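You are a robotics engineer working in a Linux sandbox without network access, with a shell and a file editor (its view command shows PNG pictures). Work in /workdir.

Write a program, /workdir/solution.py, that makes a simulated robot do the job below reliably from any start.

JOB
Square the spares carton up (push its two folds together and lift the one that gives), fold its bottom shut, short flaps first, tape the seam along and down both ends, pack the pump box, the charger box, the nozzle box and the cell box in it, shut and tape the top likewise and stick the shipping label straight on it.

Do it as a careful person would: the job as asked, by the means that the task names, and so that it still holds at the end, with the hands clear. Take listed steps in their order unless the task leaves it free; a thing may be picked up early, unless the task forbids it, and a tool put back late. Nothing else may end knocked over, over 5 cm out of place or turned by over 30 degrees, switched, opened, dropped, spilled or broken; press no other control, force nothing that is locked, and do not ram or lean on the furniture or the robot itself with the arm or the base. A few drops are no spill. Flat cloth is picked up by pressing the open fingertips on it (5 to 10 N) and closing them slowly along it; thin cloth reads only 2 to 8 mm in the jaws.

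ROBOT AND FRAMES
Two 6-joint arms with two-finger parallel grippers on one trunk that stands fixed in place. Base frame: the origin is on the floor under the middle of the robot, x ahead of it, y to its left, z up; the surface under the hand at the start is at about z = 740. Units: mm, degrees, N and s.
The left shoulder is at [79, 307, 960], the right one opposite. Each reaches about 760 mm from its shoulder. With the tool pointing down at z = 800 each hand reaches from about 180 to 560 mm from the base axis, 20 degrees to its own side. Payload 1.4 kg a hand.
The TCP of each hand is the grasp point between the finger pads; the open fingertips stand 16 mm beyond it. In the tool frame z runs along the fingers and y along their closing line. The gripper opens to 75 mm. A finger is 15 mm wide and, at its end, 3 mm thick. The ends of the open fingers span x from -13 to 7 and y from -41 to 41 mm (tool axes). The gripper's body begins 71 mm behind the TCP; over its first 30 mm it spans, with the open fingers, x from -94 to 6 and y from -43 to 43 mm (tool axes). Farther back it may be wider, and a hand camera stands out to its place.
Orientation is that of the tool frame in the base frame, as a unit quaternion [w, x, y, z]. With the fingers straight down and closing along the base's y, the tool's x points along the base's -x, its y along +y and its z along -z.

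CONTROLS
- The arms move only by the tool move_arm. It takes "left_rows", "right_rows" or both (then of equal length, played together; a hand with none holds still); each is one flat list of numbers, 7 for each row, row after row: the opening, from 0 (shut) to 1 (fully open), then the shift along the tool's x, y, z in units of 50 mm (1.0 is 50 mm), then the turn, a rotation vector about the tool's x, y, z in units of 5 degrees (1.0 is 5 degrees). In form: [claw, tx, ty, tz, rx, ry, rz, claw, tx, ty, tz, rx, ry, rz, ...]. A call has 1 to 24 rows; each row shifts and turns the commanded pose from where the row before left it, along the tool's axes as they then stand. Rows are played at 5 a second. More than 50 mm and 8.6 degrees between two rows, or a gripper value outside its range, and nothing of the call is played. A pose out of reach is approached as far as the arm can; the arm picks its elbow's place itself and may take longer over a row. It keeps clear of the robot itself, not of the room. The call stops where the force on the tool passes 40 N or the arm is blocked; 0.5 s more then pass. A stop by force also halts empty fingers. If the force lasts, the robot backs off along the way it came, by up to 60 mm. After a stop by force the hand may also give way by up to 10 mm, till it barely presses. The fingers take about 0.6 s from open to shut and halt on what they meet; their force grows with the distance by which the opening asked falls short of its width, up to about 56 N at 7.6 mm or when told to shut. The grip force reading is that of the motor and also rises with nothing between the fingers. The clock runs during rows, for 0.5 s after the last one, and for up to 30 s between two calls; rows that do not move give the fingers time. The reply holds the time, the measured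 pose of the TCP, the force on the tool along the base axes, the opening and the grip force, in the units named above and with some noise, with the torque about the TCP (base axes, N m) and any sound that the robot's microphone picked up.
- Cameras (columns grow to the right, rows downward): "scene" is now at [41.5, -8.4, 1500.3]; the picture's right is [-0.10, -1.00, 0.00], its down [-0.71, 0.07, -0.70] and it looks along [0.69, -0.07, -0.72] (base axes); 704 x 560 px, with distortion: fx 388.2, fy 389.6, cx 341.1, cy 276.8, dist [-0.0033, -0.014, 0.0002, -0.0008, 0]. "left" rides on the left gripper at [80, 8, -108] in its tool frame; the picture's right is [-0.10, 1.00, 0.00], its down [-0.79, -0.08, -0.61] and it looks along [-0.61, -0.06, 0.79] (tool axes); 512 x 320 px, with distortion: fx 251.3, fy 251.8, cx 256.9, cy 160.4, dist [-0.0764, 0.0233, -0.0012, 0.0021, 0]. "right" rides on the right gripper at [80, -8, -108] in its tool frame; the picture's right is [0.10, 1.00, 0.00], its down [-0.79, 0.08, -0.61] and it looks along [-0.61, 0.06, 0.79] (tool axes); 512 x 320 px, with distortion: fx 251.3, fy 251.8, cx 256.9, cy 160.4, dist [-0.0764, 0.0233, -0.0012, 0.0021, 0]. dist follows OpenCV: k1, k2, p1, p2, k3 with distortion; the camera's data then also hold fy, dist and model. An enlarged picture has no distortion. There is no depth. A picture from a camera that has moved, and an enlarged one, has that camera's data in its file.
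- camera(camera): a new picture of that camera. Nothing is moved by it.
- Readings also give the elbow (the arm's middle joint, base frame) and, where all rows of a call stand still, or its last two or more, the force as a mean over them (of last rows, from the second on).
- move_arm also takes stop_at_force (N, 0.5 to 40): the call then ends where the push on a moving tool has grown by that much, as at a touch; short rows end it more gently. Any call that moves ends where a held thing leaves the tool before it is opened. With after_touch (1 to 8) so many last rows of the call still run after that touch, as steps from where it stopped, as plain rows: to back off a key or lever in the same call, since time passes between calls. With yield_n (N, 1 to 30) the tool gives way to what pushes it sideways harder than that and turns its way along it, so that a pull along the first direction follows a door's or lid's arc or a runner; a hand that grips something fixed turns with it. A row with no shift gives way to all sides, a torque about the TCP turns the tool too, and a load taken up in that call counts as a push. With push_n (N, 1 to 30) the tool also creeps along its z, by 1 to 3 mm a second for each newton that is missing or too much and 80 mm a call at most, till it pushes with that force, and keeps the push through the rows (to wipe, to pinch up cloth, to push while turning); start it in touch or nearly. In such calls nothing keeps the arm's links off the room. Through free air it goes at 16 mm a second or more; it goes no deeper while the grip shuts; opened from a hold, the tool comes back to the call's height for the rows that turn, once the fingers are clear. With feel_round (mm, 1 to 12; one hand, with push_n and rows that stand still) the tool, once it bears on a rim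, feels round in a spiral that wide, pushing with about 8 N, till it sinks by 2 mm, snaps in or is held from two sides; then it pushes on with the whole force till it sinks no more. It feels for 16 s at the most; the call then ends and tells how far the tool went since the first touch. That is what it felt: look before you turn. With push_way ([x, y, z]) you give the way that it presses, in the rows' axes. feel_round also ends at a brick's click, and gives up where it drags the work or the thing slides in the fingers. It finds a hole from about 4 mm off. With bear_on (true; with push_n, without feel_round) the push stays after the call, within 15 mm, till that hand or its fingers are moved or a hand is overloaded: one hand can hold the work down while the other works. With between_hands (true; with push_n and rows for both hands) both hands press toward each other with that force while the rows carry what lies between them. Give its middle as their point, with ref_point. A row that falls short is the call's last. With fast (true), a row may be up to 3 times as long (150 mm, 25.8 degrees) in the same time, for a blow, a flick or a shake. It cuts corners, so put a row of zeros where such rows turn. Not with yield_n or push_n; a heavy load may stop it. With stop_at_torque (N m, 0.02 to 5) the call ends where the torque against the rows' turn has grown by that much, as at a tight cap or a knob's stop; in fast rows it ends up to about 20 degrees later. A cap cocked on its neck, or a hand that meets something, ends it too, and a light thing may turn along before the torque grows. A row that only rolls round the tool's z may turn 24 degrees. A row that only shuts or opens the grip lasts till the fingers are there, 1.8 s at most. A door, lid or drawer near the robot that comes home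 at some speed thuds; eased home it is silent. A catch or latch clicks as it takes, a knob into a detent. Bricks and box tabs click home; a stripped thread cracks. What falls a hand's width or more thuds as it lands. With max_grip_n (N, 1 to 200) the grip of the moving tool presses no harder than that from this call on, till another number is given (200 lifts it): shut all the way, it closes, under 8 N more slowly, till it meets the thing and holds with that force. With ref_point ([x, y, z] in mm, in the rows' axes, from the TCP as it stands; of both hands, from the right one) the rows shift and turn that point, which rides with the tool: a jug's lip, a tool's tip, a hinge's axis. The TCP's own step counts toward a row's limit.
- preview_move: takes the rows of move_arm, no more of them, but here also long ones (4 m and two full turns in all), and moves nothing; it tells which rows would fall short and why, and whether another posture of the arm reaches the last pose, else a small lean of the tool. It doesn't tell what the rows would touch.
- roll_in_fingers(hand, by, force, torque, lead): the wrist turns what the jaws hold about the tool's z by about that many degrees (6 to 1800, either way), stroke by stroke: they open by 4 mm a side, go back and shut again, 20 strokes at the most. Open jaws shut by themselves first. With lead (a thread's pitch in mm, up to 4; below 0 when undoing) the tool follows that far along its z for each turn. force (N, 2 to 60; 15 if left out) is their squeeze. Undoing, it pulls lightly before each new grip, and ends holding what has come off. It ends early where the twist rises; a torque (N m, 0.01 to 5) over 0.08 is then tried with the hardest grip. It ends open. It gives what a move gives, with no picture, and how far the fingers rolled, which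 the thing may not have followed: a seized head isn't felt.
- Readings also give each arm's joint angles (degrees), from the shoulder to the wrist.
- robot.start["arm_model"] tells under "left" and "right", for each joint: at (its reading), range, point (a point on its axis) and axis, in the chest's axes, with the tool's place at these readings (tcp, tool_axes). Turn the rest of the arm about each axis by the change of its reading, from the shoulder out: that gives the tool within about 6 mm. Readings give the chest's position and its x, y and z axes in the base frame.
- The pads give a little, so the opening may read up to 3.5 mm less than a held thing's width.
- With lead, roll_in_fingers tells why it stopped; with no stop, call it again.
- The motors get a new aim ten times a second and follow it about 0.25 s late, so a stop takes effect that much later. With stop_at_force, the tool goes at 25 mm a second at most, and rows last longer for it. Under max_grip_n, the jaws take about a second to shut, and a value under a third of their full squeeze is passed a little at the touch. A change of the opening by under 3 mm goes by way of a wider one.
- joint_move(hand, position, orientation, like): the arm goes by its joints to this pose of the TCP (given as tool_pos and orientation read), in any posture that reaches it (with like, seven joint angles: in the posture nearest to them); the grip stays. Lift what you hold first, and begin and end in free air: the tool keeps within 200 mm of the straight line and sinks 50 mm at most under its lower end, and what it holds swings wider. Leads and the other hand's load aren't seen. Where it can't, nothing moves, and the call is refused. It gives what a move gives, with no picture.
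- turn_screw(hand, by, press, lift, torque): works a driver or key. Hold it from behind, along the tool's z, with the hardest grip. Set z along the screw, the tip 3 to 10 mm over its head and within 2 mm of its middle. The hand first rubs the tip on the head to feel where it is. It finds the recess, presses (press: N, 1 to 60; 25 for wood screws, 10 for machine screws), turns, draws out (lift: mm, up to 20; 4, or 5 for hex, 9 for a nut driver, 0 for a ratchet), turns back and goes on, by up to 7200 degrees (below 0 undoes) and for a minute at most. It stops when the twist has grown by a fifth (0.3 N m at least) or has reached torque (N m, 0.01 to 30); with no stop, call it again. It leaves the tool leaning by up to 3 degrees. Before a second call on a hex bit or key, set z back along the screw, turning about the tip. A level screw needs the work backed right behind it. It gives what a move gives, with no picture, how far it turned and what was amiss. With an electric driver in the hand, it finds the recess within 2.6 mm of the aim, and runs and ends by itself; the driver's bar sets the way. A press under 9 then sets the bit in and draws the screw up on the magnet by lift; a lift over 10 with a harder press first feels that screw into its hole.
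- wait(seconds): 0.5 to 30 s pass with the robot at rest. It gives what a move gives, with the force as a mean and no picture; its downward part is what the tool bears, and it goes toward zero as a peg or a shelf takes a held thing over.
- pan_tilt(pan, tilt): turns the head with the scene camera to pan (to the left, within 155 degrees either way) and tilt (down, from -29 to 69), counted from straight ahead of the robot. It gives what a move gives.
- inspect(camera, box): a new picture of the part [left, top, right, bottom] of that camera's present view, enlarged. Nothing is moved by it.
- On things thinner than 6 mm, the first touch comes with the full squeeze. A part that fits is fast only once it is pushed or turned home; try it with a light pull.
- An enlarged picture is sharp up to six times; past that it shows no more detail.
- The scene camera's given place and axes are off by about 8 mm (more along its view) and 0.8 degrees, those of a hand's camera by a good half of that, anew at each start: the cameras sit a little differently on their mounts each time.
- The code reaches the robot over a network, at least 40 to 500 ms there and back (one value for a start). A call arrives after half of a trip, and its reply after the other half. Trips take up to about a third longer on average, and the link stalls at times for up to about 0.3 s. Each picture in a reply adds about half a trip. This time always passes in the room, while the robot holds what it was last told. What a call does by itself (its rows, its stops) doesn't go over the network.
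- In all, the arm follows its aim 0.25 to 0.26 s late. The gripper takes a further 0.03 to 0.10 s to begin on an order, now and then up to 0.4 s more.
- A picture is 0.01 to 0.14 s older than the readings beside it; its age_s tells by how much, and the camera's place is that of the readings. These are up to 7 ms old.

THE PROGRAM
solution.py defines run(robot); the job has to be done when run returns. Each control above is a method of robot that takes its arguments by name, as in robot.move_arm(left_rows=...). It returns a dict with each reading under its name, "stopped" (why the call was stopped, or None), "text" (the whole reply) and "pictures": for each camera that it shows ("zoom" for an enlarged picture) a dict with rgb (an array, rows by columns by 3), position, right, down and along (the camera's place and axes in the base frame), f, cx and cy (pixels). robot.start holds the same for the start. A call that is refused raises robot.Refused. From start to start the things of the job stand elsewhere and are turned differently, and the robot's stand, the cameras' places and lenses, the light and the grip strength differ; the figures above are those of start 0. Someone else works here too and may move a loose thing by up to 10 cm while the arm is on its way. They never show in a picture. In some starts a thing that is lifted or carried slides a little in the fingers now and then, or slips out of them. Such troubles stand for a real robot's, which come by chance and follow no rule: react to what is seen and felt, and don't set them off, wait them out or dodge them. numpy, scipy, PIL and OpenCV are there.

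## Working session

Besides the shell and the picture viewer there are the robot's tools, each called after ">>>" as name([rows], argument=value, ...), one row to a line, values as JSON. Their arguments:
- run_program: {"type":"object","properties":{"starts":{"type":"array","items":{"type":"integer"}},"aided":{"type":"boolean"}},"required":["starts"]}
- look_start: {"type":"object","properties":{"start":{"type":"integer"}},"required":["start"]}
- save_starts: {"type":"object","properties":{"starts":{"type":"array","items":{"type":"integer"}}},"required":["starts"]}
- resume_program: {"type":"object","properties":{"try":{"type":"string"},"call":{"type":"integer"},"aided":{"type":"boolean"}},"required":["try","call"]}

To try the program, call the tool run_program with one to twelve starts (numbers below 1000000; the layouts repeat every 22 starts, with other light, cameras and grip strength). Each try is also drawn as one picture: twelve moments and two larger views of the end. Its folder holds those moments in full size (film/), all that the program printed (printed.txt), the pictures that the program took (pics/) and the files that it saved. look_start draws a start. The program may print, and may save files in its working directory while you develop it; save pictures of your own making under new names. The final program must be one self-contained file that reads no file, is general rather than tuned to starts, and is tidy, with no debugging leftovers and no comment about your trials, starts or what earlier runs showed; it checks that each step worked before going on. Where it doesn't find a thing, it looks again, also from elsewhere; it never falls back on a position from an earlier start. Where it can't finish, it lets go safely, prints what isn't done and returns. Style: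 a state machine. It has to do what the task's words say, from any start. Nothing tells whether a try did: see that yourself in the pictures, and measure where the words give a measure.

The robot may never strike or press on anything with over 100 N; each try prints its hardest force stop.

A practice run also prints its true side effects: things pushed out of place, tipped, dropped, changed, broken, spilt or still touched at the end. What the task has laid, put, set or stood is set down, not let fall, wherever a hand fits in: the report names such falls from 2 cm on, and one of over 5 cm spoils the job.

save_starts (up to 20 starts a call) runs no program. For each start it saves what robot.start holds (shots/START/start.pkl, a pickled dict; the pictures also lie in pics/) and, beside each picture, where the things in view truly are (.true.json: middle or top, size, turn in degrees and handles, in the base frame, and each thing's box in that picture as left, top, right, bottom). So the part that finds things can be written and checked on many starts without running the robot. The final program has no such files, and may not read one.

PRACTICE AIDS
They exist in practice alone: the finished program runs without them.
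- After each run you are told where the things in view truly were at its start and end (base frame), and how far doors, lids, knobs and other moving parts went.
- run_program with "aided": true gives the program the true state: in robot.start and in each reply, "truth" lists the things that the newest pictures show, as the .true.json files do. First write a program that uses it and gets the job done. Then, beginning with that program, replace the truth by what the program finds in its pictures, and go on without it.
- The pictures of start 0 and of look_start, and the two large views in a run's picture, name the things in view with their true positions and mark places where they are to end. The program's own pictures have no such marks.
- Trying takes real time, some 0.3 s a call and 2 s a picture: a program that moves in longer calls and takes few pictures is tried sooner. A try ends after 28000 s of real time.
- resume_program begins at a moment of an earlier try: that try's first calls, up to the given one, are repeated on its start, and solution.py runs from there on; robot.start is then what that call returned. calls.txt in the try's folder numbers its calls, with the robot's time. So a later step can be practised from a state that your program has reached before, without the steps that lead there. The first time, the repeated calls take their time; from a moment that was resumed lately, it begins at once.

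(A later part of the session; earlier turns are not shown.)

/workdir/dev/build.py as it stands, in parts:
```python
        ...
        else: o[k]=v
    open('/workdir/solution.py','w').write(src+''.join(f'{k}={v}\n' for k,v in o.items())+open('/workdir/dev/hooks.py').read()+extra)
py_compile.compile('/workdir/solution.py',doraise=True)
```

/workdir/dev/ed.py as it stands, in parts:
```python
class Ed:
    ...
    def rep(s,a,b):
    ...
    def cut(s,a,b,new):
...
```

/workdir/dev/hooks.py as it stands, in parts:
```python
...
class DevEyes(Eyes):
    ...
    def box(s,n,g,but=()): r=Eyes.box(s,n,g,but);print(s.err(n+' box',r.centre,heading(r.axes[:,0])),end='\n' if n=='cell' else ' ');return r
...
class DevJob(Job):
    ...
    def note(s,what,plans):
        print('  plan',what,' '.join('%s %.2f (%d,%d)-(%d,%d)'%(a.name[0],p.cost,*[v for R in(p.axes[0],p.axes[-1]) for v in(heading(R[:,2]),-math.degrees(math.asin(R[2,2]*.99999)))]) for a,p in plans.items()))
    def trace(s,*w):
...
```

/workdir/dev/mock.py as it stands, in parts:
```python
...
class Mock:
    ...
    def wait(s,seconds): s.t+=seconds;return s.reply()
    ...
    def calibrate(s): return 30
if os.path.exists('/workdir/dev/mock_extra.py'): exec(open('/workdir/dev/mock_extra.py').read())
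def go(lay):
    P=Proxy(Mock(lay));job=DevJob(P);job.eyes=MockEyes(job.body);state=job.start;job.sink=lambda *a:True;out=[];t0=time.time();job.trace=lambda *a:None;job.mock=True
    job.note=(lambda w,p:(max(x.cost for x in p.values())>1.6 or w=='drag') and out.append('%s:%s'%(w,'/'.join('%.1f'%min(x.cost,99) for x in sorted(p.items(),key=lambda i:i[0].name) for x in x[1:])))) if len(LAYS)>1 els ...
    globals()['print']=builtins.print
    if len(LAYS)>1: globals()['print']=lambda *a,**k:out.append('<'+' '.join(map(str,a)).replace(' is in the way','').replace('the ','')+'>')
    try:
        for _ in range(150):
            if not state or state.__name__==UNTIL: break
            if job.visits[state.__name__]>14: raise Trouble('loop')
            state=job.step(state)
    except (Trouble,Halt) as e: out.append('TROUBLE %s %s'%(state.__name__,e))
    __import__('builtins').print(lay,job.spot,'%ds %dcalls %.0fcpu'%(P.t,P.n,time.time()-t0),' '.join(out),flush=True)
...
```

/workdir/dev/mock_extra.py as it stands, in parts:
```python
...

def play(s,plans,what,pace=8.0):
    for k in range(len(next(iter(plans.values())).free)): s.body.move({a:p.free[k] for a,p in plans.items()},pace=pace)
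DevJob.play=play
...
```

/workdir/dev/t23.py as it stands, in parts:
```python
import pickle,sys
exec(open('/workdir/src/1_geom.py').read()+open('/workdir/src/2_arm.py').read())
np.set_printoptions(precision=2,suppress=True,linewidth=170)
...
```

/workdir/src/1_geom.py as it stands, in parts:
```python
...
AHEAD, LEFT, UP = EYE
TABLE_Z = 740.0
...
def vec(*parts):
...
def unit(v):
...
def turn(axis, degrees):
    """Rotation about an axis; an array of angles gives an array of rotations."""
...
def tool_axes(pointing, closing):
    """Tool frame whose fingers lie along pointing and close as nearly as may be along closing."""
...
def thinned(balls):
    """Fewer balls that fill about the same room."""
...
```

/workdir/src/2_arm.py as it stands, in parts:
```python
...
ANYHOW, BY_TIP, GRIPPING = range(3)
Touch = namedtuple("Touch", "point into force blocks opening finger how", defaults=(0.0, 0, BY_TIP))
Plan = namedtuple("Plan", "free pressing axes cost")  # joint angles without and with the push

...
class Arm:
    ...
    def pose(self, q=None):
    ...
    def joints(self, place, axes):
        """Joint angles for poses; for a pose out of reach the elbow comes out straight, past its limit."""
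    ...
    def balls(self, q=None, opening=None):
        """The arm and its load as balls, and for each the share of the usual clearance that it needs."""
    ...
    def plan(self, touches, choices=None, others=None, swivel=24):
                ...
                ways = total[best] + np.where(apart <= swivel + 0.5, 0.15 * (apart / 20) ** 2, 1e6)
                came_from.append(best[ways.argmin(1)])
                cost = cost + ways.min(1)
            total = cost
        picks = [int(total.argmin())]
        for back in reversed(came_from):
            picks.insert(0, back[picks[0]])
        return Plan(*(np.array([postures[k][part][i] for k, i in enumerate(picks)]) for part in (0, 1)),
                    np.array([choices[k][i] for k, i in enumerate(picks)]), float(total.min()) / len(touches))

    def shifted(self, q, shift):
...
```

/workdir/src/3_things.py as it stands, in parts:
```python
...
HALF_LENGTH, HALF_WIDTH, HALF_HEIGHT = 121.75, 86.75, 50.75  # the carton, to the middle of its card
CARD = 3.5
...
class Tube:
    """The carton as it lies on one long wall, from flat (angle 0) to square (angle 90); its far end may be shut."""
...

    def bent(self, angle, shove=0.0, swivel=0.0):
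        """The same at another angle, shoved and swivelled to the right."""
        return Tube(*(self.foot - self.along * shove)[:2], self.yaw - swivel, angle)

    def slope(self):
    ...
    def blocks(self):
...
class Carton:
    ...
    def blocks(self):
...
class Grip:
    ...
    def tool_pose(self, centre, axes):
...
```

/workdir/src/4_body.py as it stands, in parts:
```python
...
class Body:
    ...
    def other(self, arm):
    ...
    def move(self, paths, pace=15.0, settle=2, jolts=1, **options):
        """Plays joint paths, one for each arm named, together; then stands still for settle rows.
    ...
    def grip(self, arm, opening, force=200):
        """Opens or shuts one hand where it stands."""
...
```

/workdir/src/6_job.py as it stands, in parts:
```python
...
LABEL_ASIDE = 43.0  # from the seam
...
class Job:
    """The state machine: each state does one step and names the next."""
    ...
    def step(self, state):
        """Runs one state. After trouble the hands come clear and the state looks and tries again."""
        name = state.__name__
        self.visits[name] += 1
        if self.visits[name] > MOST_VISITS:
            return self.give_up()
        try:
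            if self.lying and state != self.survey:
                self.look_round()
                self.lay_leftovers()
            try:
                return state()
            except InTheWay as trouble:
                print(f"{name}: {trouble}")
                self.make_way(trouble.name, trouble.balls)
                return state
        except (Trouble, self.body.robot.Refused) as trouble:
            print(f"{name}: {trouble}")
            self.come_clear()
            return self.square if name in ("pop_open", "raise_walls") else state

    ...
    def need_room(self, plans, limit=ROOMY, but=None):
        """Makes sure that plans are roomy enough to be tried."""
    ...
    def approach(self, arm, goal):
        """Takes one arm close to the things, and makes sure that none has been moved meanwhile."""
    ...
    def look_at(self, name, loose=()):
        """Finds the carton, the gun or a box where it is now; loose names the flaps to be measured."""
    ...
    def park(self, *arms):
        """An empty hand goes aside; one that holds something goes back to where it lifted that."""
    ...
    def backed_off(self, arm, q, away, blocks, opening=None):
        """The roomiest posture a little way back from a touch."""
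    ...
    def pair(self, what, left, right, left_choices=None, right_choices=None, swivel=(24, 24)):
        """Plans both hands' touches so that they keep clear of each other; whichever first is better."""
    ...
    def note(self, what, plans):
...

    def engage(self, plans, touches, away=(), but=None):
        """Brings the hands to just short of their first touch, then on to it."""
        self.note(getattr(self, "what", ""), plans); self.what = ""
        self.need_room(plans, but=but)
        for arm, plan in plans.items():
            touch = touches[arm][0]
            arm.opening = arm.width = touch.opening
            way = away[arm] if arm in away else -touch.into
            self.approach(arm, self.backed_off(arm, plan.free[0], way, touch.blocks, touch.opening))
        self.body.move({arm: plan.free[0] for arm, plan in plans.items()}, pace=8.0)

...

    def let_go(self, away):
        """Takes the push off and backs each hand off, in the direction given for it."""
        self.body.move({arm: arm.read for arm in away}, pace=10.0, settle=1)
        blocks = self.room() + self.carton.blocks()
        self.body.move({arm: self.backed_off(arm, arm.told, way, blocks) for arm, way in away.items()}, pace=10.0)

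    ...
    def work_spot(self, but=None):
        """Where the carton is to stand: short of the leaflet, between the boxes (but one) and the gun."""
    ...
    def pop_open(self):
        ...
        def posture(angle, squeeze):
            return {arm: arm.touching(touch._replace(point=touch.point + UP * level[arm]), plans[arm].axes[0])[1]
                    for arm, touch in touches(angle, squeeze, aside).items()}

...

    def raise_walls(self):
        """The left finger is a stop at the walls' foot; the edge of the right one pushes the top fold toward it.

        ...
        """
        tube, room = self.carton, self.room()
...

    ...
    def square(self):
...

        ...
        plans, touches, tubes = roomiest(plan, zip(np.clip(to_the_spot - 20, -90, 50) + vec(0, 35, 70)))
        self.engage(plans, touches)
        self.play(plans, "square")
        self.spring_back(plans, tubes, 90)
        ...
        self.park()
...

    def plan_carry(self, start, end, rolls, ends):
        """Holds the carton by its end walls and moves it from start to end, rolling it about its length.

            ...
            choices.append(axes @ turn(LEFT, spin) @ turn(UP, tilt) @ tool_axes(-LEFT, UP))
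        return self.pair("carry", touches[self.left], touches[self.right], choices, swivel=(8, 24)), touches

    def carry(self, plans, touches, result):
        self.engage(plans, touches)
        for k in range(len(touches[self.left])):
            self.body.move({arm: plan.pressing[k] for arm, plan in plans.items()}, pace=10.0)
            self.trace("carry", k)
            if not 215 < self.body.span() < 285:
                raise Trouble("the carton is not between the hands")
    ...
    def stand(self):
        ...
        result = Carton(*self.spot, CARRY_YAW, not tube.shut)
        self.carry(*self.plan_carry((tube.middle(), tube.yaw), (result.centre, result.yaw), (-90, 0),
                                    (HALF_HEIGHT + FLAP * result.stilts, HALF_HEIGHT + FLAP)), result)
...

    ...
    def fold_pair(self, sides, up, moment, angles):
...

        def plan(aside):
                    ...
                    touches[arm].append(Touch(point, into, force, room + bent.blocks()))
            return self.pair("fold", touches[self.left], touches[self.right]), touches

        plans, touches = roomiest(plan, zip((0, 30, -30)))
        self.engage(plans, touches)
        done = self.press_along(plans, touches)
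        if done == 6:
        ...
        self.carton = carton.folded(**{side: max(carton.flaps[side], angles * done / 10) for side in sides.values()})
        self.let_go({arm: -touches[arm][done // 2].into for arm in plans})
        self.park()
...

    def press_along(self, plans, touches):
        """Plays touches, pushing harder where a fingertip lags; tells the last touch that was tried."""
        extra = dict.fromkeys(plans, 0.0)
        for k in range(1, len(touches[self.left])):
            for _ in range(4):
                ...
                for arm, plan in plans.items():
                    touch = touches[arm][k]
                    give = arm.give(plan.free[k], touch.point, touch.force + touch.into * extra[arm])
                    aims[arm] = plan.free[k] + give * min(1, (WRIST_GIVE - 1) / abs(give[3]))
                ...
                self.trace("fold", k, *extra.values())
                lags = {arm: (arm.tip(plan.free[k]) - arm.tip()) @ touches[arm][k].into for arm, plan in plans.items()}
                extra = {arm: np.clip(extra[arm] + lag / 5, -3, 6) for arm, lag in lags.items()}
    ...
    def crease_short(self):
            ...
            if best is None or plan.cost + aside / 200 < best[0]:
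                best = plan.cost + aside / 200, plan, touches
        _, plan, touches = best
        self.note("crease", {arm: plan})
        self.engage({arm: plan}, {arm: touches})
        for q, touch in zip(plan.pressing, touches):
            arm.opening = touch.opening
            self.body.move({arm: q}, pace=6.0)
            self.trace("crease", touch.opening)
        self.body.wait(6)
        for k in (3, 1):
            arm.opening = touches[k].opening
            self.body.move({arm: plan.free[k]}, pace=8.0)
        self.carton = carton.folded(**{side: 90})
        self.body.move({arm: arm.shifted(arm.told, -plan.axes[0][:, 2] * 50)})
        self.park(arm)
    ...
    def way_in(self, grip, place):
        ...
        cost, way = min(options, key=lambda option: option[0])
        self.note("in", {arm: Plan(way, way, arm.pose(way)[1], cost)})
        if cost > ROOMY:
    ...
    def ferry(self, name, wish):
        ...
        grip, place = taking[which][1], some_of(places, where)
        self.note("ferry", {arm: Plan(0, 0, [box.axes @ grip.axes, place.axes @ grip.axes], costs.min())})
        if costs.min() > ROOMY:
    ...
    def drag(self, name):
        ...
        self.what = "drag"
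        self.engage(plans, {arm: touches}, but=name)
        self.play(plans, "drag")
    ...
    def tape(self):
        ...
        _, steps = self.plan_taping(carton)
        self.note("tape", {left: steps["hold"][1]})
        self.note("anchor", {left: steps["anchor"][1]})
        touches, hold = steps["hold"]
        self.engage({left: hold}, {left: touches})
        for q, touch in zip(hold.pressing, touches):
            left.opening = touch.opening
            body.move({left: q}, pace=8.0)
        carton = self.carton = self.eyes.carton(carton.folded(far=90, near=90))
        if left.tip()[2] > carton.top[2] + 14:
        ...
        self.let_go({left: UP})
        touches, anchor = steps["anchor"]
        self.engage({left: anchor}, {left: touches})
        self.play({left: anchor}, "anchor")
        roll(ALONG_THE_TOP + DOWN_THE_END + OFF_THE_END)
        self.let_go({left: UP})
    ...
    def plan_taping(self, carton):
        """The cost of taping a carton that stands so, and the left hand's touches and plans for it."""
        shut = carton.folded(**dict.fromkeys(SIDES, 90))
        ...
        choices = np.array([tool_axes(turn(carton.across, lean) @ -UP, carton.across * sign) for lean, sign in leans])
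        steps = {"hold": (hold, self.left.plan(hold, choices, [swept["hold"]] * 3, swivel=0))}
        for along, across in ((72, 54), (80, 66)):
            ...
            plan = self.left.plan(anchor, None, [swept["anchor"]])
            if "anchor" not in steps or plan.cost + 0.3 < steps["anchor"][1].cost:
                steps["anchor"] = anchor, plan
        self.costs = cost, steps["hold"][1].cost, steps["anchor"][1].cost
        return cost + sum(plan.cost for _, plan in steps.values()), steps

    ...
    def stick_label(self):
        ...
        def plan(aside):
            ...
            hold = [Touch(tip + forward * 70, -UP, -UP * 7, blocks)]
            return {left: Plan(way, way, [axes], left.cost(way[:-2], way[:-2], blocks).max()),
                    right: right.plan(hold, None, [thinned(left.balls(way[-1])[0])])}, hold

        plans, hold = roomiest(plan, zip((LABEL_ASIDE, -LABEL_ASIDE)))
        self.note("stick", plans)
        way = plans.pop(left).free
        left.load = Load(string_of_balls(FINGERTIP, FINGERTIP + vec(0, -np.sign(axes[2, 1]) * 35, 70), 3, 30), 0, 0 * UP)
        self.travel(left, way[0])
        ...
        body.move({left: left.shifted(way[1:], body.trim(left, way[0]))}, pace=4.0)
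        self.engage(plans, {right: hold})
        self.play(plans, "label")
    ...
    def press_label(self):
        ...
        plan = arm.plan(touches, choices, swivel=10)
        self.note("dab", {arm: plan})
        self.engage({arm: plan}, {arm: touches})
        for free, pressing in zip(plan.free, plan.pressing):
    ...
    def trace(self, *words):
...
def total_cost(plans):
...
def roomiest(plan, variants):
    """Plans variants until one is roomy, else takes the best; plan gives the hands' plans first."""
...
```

```bash
cd /workdir; grep  "^    square \|plan square" runs/077_start2/log.txt | cut -c1-150 | head -18;  for s in 6 10; do grep "^    square \|plan square" runs/077_start$s/log.txt | cut -c1-150 | head -9; done; python3 - <<'E'
import sys;sys.path.insert(0,'/workdir/dev')
E
ls runs/077_start21/pics runs/077_start2/film | tr '\n' ' ' | cut -c1-700
```

```text
  plan square l 0.58 (-80,24)-(-88,7) r 0.15 (56,16)-(68,29)
    square 0 l[ 0.3 -2.2 -0.2] r[-1.6  1.9  1.2] [477.0, -223.0, 742.0] y-88 t0 lw=55.4
    square 1 l[-0.2  0.1  0.6] r[-1.3  1.3  1.3] [473.0, -228.0, 757.0] y-89 t7 lw=57.4
    square 2 l[-0.1 -0.1  1. ] r[-2.   0.8  0.7] [472.0, -227.0, 775.0] y-89 t16 lw=58.6
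    square 3 l[ 0.2 -1.8  1.1] r[-0.9  2.7  0.2] [473.0, -214.0, 785.0] y-89 t21 lw=57.7
    square 4 l[-0.3  0.  -0.4] r[-0.7  1.4 -0.2] [473.0, -198.0, 805.0] y-89 t32 lw=48.1
    square 5 l[-0.1  0.2 -0.7] r[-0.1  2.5 -0.4] [471.0, -184.0, 810.0] y-90 t35 lw=43.3
    square 6 l[-0.1 -0.8 -0.3] r[ 0.1  4.2 -1.5] [475.0, -159.0, 802.0] y-90 t30 lw=32.6
    square 7 l[-0.4 -5.4  0.4] r[-0.4  7.2 -3.5] [473.0, -152.0, 805.0] y-92 t31 lw=26.3
  plan square l 0.51 (-80,24)-(-88,7) r 0.08 (59,21)-(74,32)
    square 0 l[ 0.2 -1.5 -0.2] r[-0.1  1.4  0.5] [477.0, -199.0, 742.0] y-90 t0 lw=60.2
    square 1 l[-0.2 -1.3  0.1] r[-1.3  1.6  1.1] [477.0, -206.0, 754.0] y-90 t6 lw=62.6
    square 2 l[ 0.2 -1.9  0.6] r[-1.5  1.2  0.7] [475.0, -213.0, 773.0] y-90 t15 lw=62.8
    square 3 l[ 0.4 -4.2  0.3] r[ 0.4  5.  -0.9] [477.0, -211.0, 776.0] y-90 t17 lw=66.7
    square 4 l[ 0.7 -7.1 -1. ] r[ 0.4  8.3 -1.8] [479.0, -212.0, 773.0] y-89 t15 lw=77.1
    square 5 l[  1.4 -10.9  -1.6] r[-1.9 11.2 -2.5] [483.0, -215.0, 767.0] y-87 t12 lw=89.1
    square 6 l[  1.8 -14.7  -3.3] r[-1.4 12.3 -1.9] [485.0, -218.0, 755.0] y-87 t6 lw=104.8
    square 7 l[  1.2 -19.1  -1. ] r[-1.  16.9 -2.2] [486.0, -222.0, 751.0] y-88 t5 lw=108.8
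  plan square l 0.45 (-79,14)-(-67,8) r 0.13 (54,14)-(71,38)
    square 0 l[ 0.1 -0.9  0.2] r[0.1 1.3 0.4] [516.0, -213.0, 742.0] y-93 t0 lw=55.7
    square 1 l[-0.5  0.7  0.2] r[0.6 1.5 0.2] [516.0, -213.0, 742.0] y-93 t0 lw=74.8
    square 2 l[-0.4  0.   0.9] r[-1.2  1.5  0.2] [516.0, -209.0, 744.0] y-92 t1 lw=93.1
    square 3 l[-0.8 -0.1  1.5] r[-0.3  2.4 -0.2] [517.0, -193.0, 750.0] y-91 t4 lw=103.4
    square 4 l[-0.4 -1.5  1.8] r[-0.1  2.5 -0.2] [518.0, -172.0, 751.0] y-92 t4 lw=115
    square 5 l[-0.7 -0.4  1.3] r[-0.2  1.9 -0. ] [512.0, -138.0, 756.0] y-94 t5 lw=128.2
    square 6 l[-0.1 -1.7  2.4] r[ 0.1  3.1 -1.8] [523.0, -112.0, 749.0] y-92 t3 lw=135
    square 7 l[-0.3 -7.2  3.7] r[ 0.3  7.8 -3.2] [522.0, -112.0, 748.0] y-92 t3 lw=135
  plan square l 0.50 (-80,14)-(-79,7) r 0.11 (61,21)-(69,33)
    square 0 l[-0.  -0.9 -0. ] r[-0.5  1.   0.2] [484.0, -142.0, 742.0] y-89 t0 lw=58.3
    square 1 l[-0.4  0.1  0.5] r[-0.8  1.   0.6] [483.0, -143.0, 753.0] y-90 t5 lw=63.9
    square 2 l[ 0.  -1.6  1. ] r[0.8 2.6 0.1] [483.0, -142.0, 762.0] y-89 t10 lw=73.6
    square 3 l[-0.3 -3.2  1.8] r[-1.1  2.8 -0.3] [484.0, -149.0, 764.0] y-90 t11 lw=93.9
    square 4 l[-0.4 -4.4  1.9] r[-0.6  4.4 -0.8] [486.0, -148.0, 767.0] y-89 t11 lw=109.5
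    square 5 l[-0.2 -3.1  1.9] r[-0.3  1.8  0.2] [478.0, -113.0, 783.0] y-92 t4 lw=127.9
    square 6 l[-0.5 -1.7  1.9] r[ 0.4  2.6 -0.9] [477.0, -89.0, 778.0] y-102 t13 lw=135
    square 7 l[-0.7 -6.5  3.2] r[ 0.2  7.1 -2.4] [476.0, -87.0, 778.0] y-102 t12 lw=135
runs/077_start2/film: 00_0s.png 01_26s.png 02_69s.png 03_110s.png 04_159s.png 05_250s.png 06_350s.png 07_541s.png 08_634s.png 09_750s.png 10_927s.png 11_1084s.png  runs/077_start21/pics: 000_left.json 000_left.png 000_right.json 000_right.png 000_scene.json 000_scene.png 008_scene.json 008_scene.png 009_zoom.json 009_zoom.png 010_zoom.json 010_zoom.png 011_zoom.json 011_zoom.png 012_zoom.json 012_zoom.png 013_zoom.json 013_zoom.png 014_zoom.json 014_zoom.png 015_zoom.json 015_zoom.png 017_zoom.json 017_zoom.png 018_zoom.json 018_zoom.png 019_zoom.json 019_zoom.png 020_zoom.json 020_zoom.png 021_zoom.json 021_zoom.png 022_zoom.json 022_zoom.png 024_zoom.json 024_zoom.png 025_zoom.json 025_zoo
```

```bash
cd /workdir; python3 - <<'E'
import sys;sys.path.insert(0,'dev')
from ed import Ed
e=Ed('src/6_job.py')
e.cut("    def raise_walls(self):","    def plan_carry(",'''    def stop_at_foot(self, tubes, aside):
        """The touches of the left fingertip as a stop at the foot of the walls, while they pass through tubes."""
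        touches = []
        for tube in tubes:
            steep = np.interp(tube.angle, (40, 60), (0, 1))
            foot = tube.foot + tube.along * (HALF_LENGTH + 1) + tube.ahead * aside + UP * 2 + tube.slope() * 9 * steep
            touches.append(Touch(foot, -tube.along, -tube.along * 2 - UP * 2.5 * (1 - steep), self.room() + tube.blocks()))
        return touches

    def raise_walls(self):
        """The edge of the right fingers pushes the top fold toward the left finger, till the walls lean over that.

        Where the boxes leave the left hand too little room, it shoves the carton away from them meanwhile.
        """
        tube, room = self.carton, self.room()
        angles = np.linspace(tube.angle - 4, 112, 9)
        pushes = [turn(tube.ahead, max(-23, 8 - 0.42 * angle)) @ tube.along for angle in angles]

        def plan(shove, aside):
            tubes = [tube.bent(angle, np.interp(angle, (45, 100), (0, shove))) for angle in angles]
            options = []
            for forward in (0, 15, 30, 45):
                downs = [turn(push, -forward) @ np.cross(push, tube.ahead) for push in pushes]
                edge = []
                for bent, push, down in zip(tubes, pushes, downs):
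                    fold = bent.on_wall(-1, 2 * HALF_WIDTH + CARD / 2)[0] + tube.ahead * aside
                    tip = fold + down * np.clip(fold[2] - TABLE_Z - 12, 8, 28) - push * 6
                    edge.append(Touch(tip, np.zeros(3), push * (2.5 if bent.angle < 60 else 1.8), room, how=ANYHOW))
                choices = [tool_axes(down, np.cross(down, push))[None] for push, down in zip(pushes, downs)]
                options.append((self.right.plan(edge, choices).cost + forward / 200, edge, choices))
            _, edge, choices = min(options, key=lambda option: option[0])
            return self.pair("raise", self.stop_at_foot(tubes, aside), edge, None, choices), tubes

        plans, tubes = roomiest(plan, itertools.product((30, 70, 110), (0, -34, 34)))
        self.engage(plans, {self.right: UP * 0.5 - tube.along})
        self.play(plans, "raise")
        self.body.wait(6)
        back = [self.right.shifted(q, tubes[-1].foot - bent.foot) for q, bent in zip(plans[self.right].free, tubes)
                if bent.angle > 70][::-1]
        self.body.move({self.left: [plans[self.left].free[-1]] * len(back), self.right: back}, pace=8.0)
        self.carton = tubes[-1].bent(60)
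        self.let_go({self.left: tube.along, self.right: UP * 0.5 - tube.along})
        self.park()
        return self.square

    def square(self):
        """Chooses the next step by how far the carton stands open."""
        tube = self.look_at("carton")
        if tube.angle > 85 or tube.shut:
            return self.stand
        return self.pop_open if tube.angle < 7 else self.raise_walls if tube.angle < 45 else self.overbend

    def overbend(self):
        """The right fingers straddle the top fold and bend the walls so far past square that they spring back to it.

        Once the walls lean over, pressing down bends them on, and the left finger is no longer needed as a stop.
        """
        tube, room = self.carton, self.room()
        angles = [tube.angle, *np.linspace(tube.angle, 103, 5), 114, 125, 135, 135, 122, 108, 94]
        downs = [0, *np.linspace(0.5, 4, 5), 4, 4, 4, 7, 2, 1, 0]
        pushes = [0, 1.5, 2, 2, 2, 1.5, 1, 1, 1, 2, 0, 0, 0]

        def plan(shove, aside):
            shoves = np.interp(range(len(angles)), (1, 5), (0, shove))
            tubes, fork, choices = [tube.bent(*numbers) for numbers in zip(angles, shoves)], [], []
            for bent, down, push in zip(tubes, downs, pushes):
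                on_wall = bent.on_wall(-1, 2 * HALF_WIDTH - 29)[0] + tube.ahead * aside
                on_top = bent.foot + bent.slope() * 2 * HALF_WIDTH - tube.along * (HALF_LENGTH - 29) + UP * CARD / 2
                across = on_top + tube.ahead * aside - on_wall
                into = unit(np.cross(across, tube.ahead))
                fork.append(Touch(on_wall + across / 2, into, tube.along * push - UP * down, room + bent.blocks(),
                                  np.linalg.norm(across) + (0 if fork else 16), how=ANYHOW))
                choices.append(np.array([tool_axes(turn(across, forward) @ into, across * sign)
                                         for forward in range(-60, 61, 10) for sign in (1, -1)]))
            stop = self.stop_at_foot(tubes[:6] + tubes[5:6] * 7, aside)
            return self.pair("square", stop, fork, None, choices, (24, 11)), tubes

        to_the_spot = np.clip(tube.foot[1] - self.work_spot()[1], -60, 0)
        plans, tubes = roomiest(plan, itertools.product(to_the_spot + vec(0, 30, 60, 90), (0, -30, 30)))
        self.engage(plans)
        self.play(plans, "square", range(6))
        self.carton = tubes[5]
        del plans[self.left]
        self.let_go({self.left: tube.along})
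        self.park(self.left)
        self.play(plans, "square", range(6, 10))
        self.body.wait(6)
        self.play(plans, "square", range(10, 13))
        self.carton = tubes[-1]
        self.let_go({self.right: UP - tube.along})
        self.park()
        return self.square

''')
e.rep('''return self.square if name in ("pop_open", "raise_walls") else state''','''return self.square if name in ("pop_open", "raise_walls", "overbend") else state''')
# plans carry their touches
e.cut("    def engage(","    def let_go(",'''    def engage(self, plans, away=(), but=None):
        """Brings the hands to just short of their first touch, then on to it."""
        self.note(getattr(self, "what", ""), plans); self.what = ""
        self.need_room(plans, but=but)
        for arm, plan in plans.items():
            touch = plan.touches[0]
            arm.opening = arm.width = touch.opening
            way = away[arm] if arm in away else -touch.into
            self.approach(arm, self.backed_off(arm, plan.free[0], way, touch.blocks, touch.opening))
        self.body.move({arm: plan.free[0] for arm, plan in plans.items()}, pace=8.0)

    def play(self, plans, what, steps=None, pace=8.0):
        """Makes the planned touches, or those of them that steps numbers, one after the other."""
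        for k in steps or range(len(next(iter(plans.values())).free)):
            for arm, plan in plans.items():
                arm.opening = plan.touches[k].opening
            self.body.move({arm: plan.pressing[k] for arm, plan in plans.items()}, pace=pace)
            self.trace(what, k)

''')
e.rep('''choices, swivel=(8, 24)), touches

    def carry(self, plans, touches, result):
        self.engage(plans, touches)
        for k in range(len(touches[self.left])):
            self.body.move({arm: plan.pressing[k] for arm, plan in plans.items()}, pace=10.0)
            self.trace("carry", k)
''','''choices, swivel=(8, 24))

    def carry(self, plans, result):
        self.engage(plans)
        for k in range(len(plans[self.left].free)):
            self.play(plans, "carry", [k], pace=10.0)
''')
e.rep("self.carry(*self.plan_carry(","self.carry(self.plan_carry(")
e.rep("""            return self.pair("fold", touches[self.left], touches[self.right]), touches

        plans, touches = roomiest(plan, zip((0, 30, -30)))
        self.engage(plans, touches)
        done = self.press_along(plans, touches)""","""            return self.pair("fold", touches[self.left], touches[self.right]), aside

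        plans, _ = roomiest(plan, zip((0, 30, -30)))
        self.engage(plans)
        done = self.press_along(plans)""")
e.rep("self.let_go({arm: -touches[arm][done // 2].into for arm in plans})","self.let_go({arm: -plan.touches[done // 2].into for arm, plan in plans.items()})")
e.rep("def press_along(self, plans, touches):","def press_along(self, plans):")
e.rep("for k in range(1, len(touches[self.left])):","for k in range(1, len(plans[self.left].free)):")
e.rep("touch = touches[arm][k]\n","touch = plan.touches[k]\n")
e.rep("@ touches[arm][k].into for arm","@ plan.touches[k].into for arm")
e.rep("""                best = plan.cost + aside / 200, plan, touches
        _, plan, touches = best
        self.note("crease", {arm: plan})
        self.engage({arm: plan}, {arm: touches})
        for q, touch in zip(plan.pressing, touches):
            arm.opening = touch.opening
            self.body.move({arm: q}, pace=6.0)
            self.trace("crease", touch.opening)
""","""                best = plan.cost + aside / 200, plan
        plan = best[1]
        self.what = "crease"
        self.engage({arm: plan})
        self.play({arm: plan}, "crease", pace=6.0)
""")
e.rep("arm.opening = touches[k].opening\n            self.body.move({arm: plan.free[k]}, pace=8.0)","arm.opening = plan.touches[k].opening\n            self.body.move({arm: plan.free[k]}, pace=8.0)")
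e.rep("-plan.axes[0][:, 2] * 50","-arm.pose(plan.free[0])[1][:, 2] * 50")
e.rep("        self.engage(plans, touches)\n        self.play(plans, \"swivel\")","        self.engage(plans)\n        self.play(plans, \"swivel\")")
e.rep("self.engage(plans, {arm: touches}, but=name)","self.engage(plans, but=name)")
e.rep("""        self.note("tape", {left: steps["hold"][1]})
        self.note("anchor", {left: steps["anchor"][1]})
        touches, hold = steps["hold"]
        self.engage({left: hold}, {left: touches})
        for q, touch in zip(hold.pressing, touches):
            left.opening = touch.opening
            body.move({left: q}, pace=8.0)
""","""        self.what = "hold"
        self.engage({left: steps["hold"]})
        self.play({left: steps["hold"]}, "hold")
""")
e.rep("""        touches, anchor = steps["anchor"]
        self.engage({left: anchor}, {left: touches})
        self.play({left: anchor}, "anchor")
""","""        self.engage({left: steps["anchor"]})
        self.play({left: steps["anchor"]}, "anchor")
""")
e.rep("""steps = {"hold": (hold, self.left.plan(hold, choices, [swept["hold"]] * 3, swivel=0))}""","""steps = {"hold": self.left.plan(hold, choices, [swept["hold"]] * 3, swivel=0)}""")
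e.rep("""plan.cost + 0.3 < steps["anchor"][1].cost:
                steps["anchor"] = anchor, plan
        self.costs = cost, steps["hold"][1].cost, steps["anchor"][1].cost
        return cost + sum(plan.cost for _, plan in steps.values()), steps""","""plan.cost + 0.3 < steps["anchor"].cost:
                steps["anchor"] = plan
        return cost + total_cost(steps), steps""")
e.rep("and the left hand's touches and plans for it","and the left hand's plans for it")
e.rep("Plan(way, way, [axes], left.cost","Plan(way, way, (), left.cost")
e.rep("[thinned(left.balls(way[-1])[0])])}, hold","[thinned(left.balls(way[-1])[0])])}, way")
e.rep("""        plans, hold = roomiest(plan, zip((LABEL_ASIDE, -LABEL_ASIDE)))
        self.note("stick", plans)
        way = plans.pop(left).free
""","""        plans, way = roomiest(plan, zip((LABEL_ASIDE, -LABEL_ASIDE)))
        self.note("stick", plans)
        del plans[left]
""")
e.rep("self.engage(plans, {right: hold})","self.engage(plans)")
e.rep("""        self.note("dab", {arm: plan})
        self.engage({arm: plan}, {arm: touches})""","""        self.what = "dab"
        self.engage({arm: plan})""")
e.rep("Plan(way, way, arm.pose(way)[1], cost)","Plan(way, way, (), cost)")
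e.rep("Plan(0, 0, [box.axes @ grip.axes, place.axes @ grip.axes], costs.min())","Plan([arm.joints(*grip.tool_pose(b.centre, b.axes)) for b in (box, place)], 0, (), costs.min())")
e.rep("plans[arm].axes[0])[1]","arm.pose(plans[arm].free[0])[1])[1]")
e=Ed('src/2_arm.py')
e.rep('"free pressing axes cost"','"free pressing touches cost"')
e.rep("""                    np.array([choices[k][i] for k, i in enumerate(picks)]), float(total.min()) / len(touches))""","""                    touches, float(total.min()) / len(touches))""")
e=Ed('src/3_things.py')
e.rep('''    def bent(self, angle, shove=0.0, swivel=0.0):
        """The same at another angle, shoved and swivelled to the right."""
        return Tube(*(self.foot - self.along * shove)[:2], self.yaw - swivel, angle)''','''    def bent(self, angle, shove=0.0):
        """The same at another angle, and shoved to the right."""
        return Tube(*(self.foot - self.along * shove)[:2], self.yaw, angle)''')
e=Ed('dev/hooks.py')
e.rep("for R in(p.axes[0],p.axes[-1])","for R in(a.pose(p.free[0])[1],a.pose(p.free[-1])[1])")
s=open('dev/mock_extra.py').read()
s=s.replace("""def play(s,plans,what,pace=8.0):
    for k in range(len(next(iter(plans.values())).free)): s.body.move({a:p.free[k] for a,p in plans.items()},pace=pace)""","""def play(s,plans,what,steps=None,pace=8.0):
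    Job.play(s,{a:p._replace(pressing=p.free) for a,p in plans.items()},what,steps,pace)""")
open('dev/mock_extra.py','w').write(s)
E
python3 dev/build.py RECOVER=6 UNTIL=fold_short; cd dev; export OMP_NUM_THREADS=1 OPENBLAS_NUM_THREADS=1; sed -i "s/>1.6 or w=='drag')/>1.6 or w in('drag',os.environ.get('W')))/" mock.py; W=square nohup python3 mock.py > /tmp/mock.out 2>&1 &
cd /workdir; grep -v "^    \(pop\|square\|raise\|carry\|crease\|fold\|table\|swivel\) " runs/077_start6/log.txt | cut -c1-170 | sed -n '/== fold_long/,$p' | head -42
```

```text
== fold_long 737
  see carton [ 426.9 -190.6] yaw 2.2 l 86 r 93 f -2 n -0 err [-6 -7  0 -2 -1  0  1]
  plan swivel l 0.05 (-88,8)-(-77,9) r 0.18 (71,26)-(82,32)
== fold_long 780
  see carton [ 423.2 -152.4] yaw 40.1 l 86 r 93 f -2 n 0 err [-6 -4 -1 -1  1 -1  1]
  plan fold l 0.15 (-91,14)-(-63,48) r 0.06 (32,29)-(36,48)
== fold_long 833
  see carton [ 422.7 -152. ] yaw 39.7 l 86 r 93 f 53 n 51 err [-7 -3  0 -2  1  0  0]
== fetch_gun 833
red[559 -489 0]     grip gun 21.8 r[ 0.1  0.3 -0.4] [363.0, -205.0, 876.0] y-50 t90 fbf=51.2 rbf=92.2
    load gun r[-0.3  0.  -0.8] [363.0, -205.0, 876.0] y-50 t90 fbf=51.2 rbf=92.2
== fetch_gun 862
red[512 -519 41]     grip gun 21.8 r[-0.6  0.6  0. ] [363.0, -205.0, 876.0] y-50 t90 fbf=51.2 rbf=92.2
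== tape 874
  see carton [ 422.8 -151.9] yaw 39.7 l 86 r 93 f 53 n 51 err [-7 -3  0 -2  1  0  0]
  plan tape l 0.03 (-48,61)-(-48,61)
  plan anchor l 0.65 (-101,33)-(-101,33)
  plan  l 0.03 (-48,61)-(-48,61)
  see carton [ 422.5 -150.9] yaw 39.1 l 86 r 93 f 90 n 90 err [-2 -4 -1 -4  1  0  0]
  gun true-model [12.3 -0.   5. ] {'yaw': 119.0, 'tilt': 94, 'handles': [[609.0, -372.0, 1085.0]]} model 128.45617366395103 90.38639592893932
    roll [   0.8 -159.4  -48. ] t -25 F [-0.8  0.  -0.7] d [12.3 -0.   5. ]  [358.0, -203.0, 877.0] y-5
    roll [  -3.  -121.7  -45.1] t -28 F [-1.3  4.6 -1.5] d [10.8 -4.8  6.9] rip [355.0, -199.0, 877.0] y-5
    roll [  -3.4 -119.8  -28.7] t -28 F [-1.9  4.   0.1] d [10.6 -4.1  6. ] rip [354.0, -198.0, 878.0] y-5
    roll [  -4.5 -118.4   -3.9] t -29 F [-0.6  4.2 -0.1] d [10.6 -4.4  5.7] riprip [354.0, -198.0, 878.0] y-5
    roll [  -5.2 -114.6   12.4] t -29 F [-0.5  1.7 -0.9] d [10.5 -2.8  5.1] ripriprip [355.0, -199.0, 877.0] y-5
    roll [  -2.1 -116.7   18.7] t -22 F [-1.3 -0.2 -0.2] d [10.4 -1.6  4.8] ripriprip [355.0, -200.0, 877.0] y-5
    roll [   2.  -117.2   17.2] t -10 F [-1.3 -0.1  0. ] d [ 9.1 -0.1  4.8] ripriprip [356.0, -200.0, 877.0] y-5
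    roll [ -23.8 -130.8  -27.5] t 1 F [-0.5  2.2 -0.5] d [ 8.8 -0.1  5. ] ripriprip [357.0, -202.0, 877.0] y-5
    roll [ -21.8 -123.1  -22.9] t 4 F [-0.3  4.7 -0.8] d [ 8.7 -0.9  5.7] ripripriprip [355.0, -197.0, 878.0] y-5
    roll [ -24.1 -116.7  -21. ] t 7 F [ 0.   6.4 -0.8] d [ 8.2 -2.5  5.8] ripripriprip [350.0, -196.0, 877.0] y-5
  plan  l 0.65 (-101,33)-(-101,33)
  missing ['pump', 'carton']
tape: the pump is no longer where it was
== tape 949
  missing ['pump', 'carton']
  see carton [300.2 -85.9] yaw 27.4 l 86 r 93 f 90 n 90 err [-16   4  -1  -4   1   0   0]
pum(-5 -5 -1)   see carton [286.7 -91.5] yaw 34.2 l 86 r 93 f 99 n 94 err [-30  -1   6  -4   1   9   4]
  plan tape l 0.02 (-63,68)-(-63,68)
  plan anchor l 0.54 (-108,33)-(-108,33)
  plan  l 0.02 (-63,68)-(-63,68)
tape: the carton is not to be seen
== tape 992
```

```bash
cd /workdir; cat /tmp/mock.out | tail -80; wc -l src/*; ls dev; ps aux | grep -c mock
```

```text
1 [ 387. -150.] 413s 151calls 7cpu <raise_walls: gun> <raise_walls: pump> square:0.7/0.1
2 [ 420. -250.] 437s 162calls 5cpu pop:13.1/2.6 <pop_open: charger> pop:0.2/2.6 <raise_walls: pump> square:0.8/0.1
0 [ 420. -280.] 389s 141calls 14cpu pop:0.2/3.6 square:0.7/0.2 carry:0.0/3.4
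3 [ 420. -150.] 405s 149calls 5cpu pop:0.2/2.6 <raise_walls: pump> square:0.6/0.1
5 [ 447. -150.] 388s 141calls 15cpu pop:0.8/3.0 square:0.6/0.3
4 [ 340. -160.] 405s 150calls 22cpu pop:3.9/7.1 <pop_open: gun> pop:1.1/4.0 square:0.7/0.1 carry:0.2/2.0
   118 src/1_geom.py
   265 src/2_arm.py
   231 src/3_things.py
   114 src/4_body.py
   458 src/5_eyes.py
  1198 src/6_job.py
  2384 total
build.py
e1.py
e10.py
e11.py
e12.py
e13.py
e14.py
e15.py
e16.py
e17.py
e18.py
e19.py
e2.py
e20.py
e3.py
e4.py
e5.py
e6.py
e7.py
e8.py
e9.py
ed.py
hooks.py
k0.py
lastzoom.py
lib0.py
lib1.py
lib2.py
mk.sh
mock.py
mock_extra.py
mont.py
off.py
off0.py
plan2d.py
see.py
src_bak1
src_bak2
src_bak3
t1.py
t10.py
t11.py
t2.py
t20.py
t21.py
t22.py
t23.py
t24.py
t3.py
t30.py
t31.py
t32.py
t33.py
t34.py
t35.py
t36.py
t37.py
t38.py
t39.py
t4.py
t40.py
t41.py
t42.py
t43.py
t44.py
t45.py
t46.py
t47.py
t48.py
t49.py
t5.py
t50.py
t51.py
t6.py
t7.py
t8.py
t9.py
vis0.py
x_block.py
x_cal.py
x_fold.py
x_fric.py
x_l.py
x_label.py
x_label2.py
x_pack.py
x_pole.py
x_thr.py
x_zoom.py
4
```

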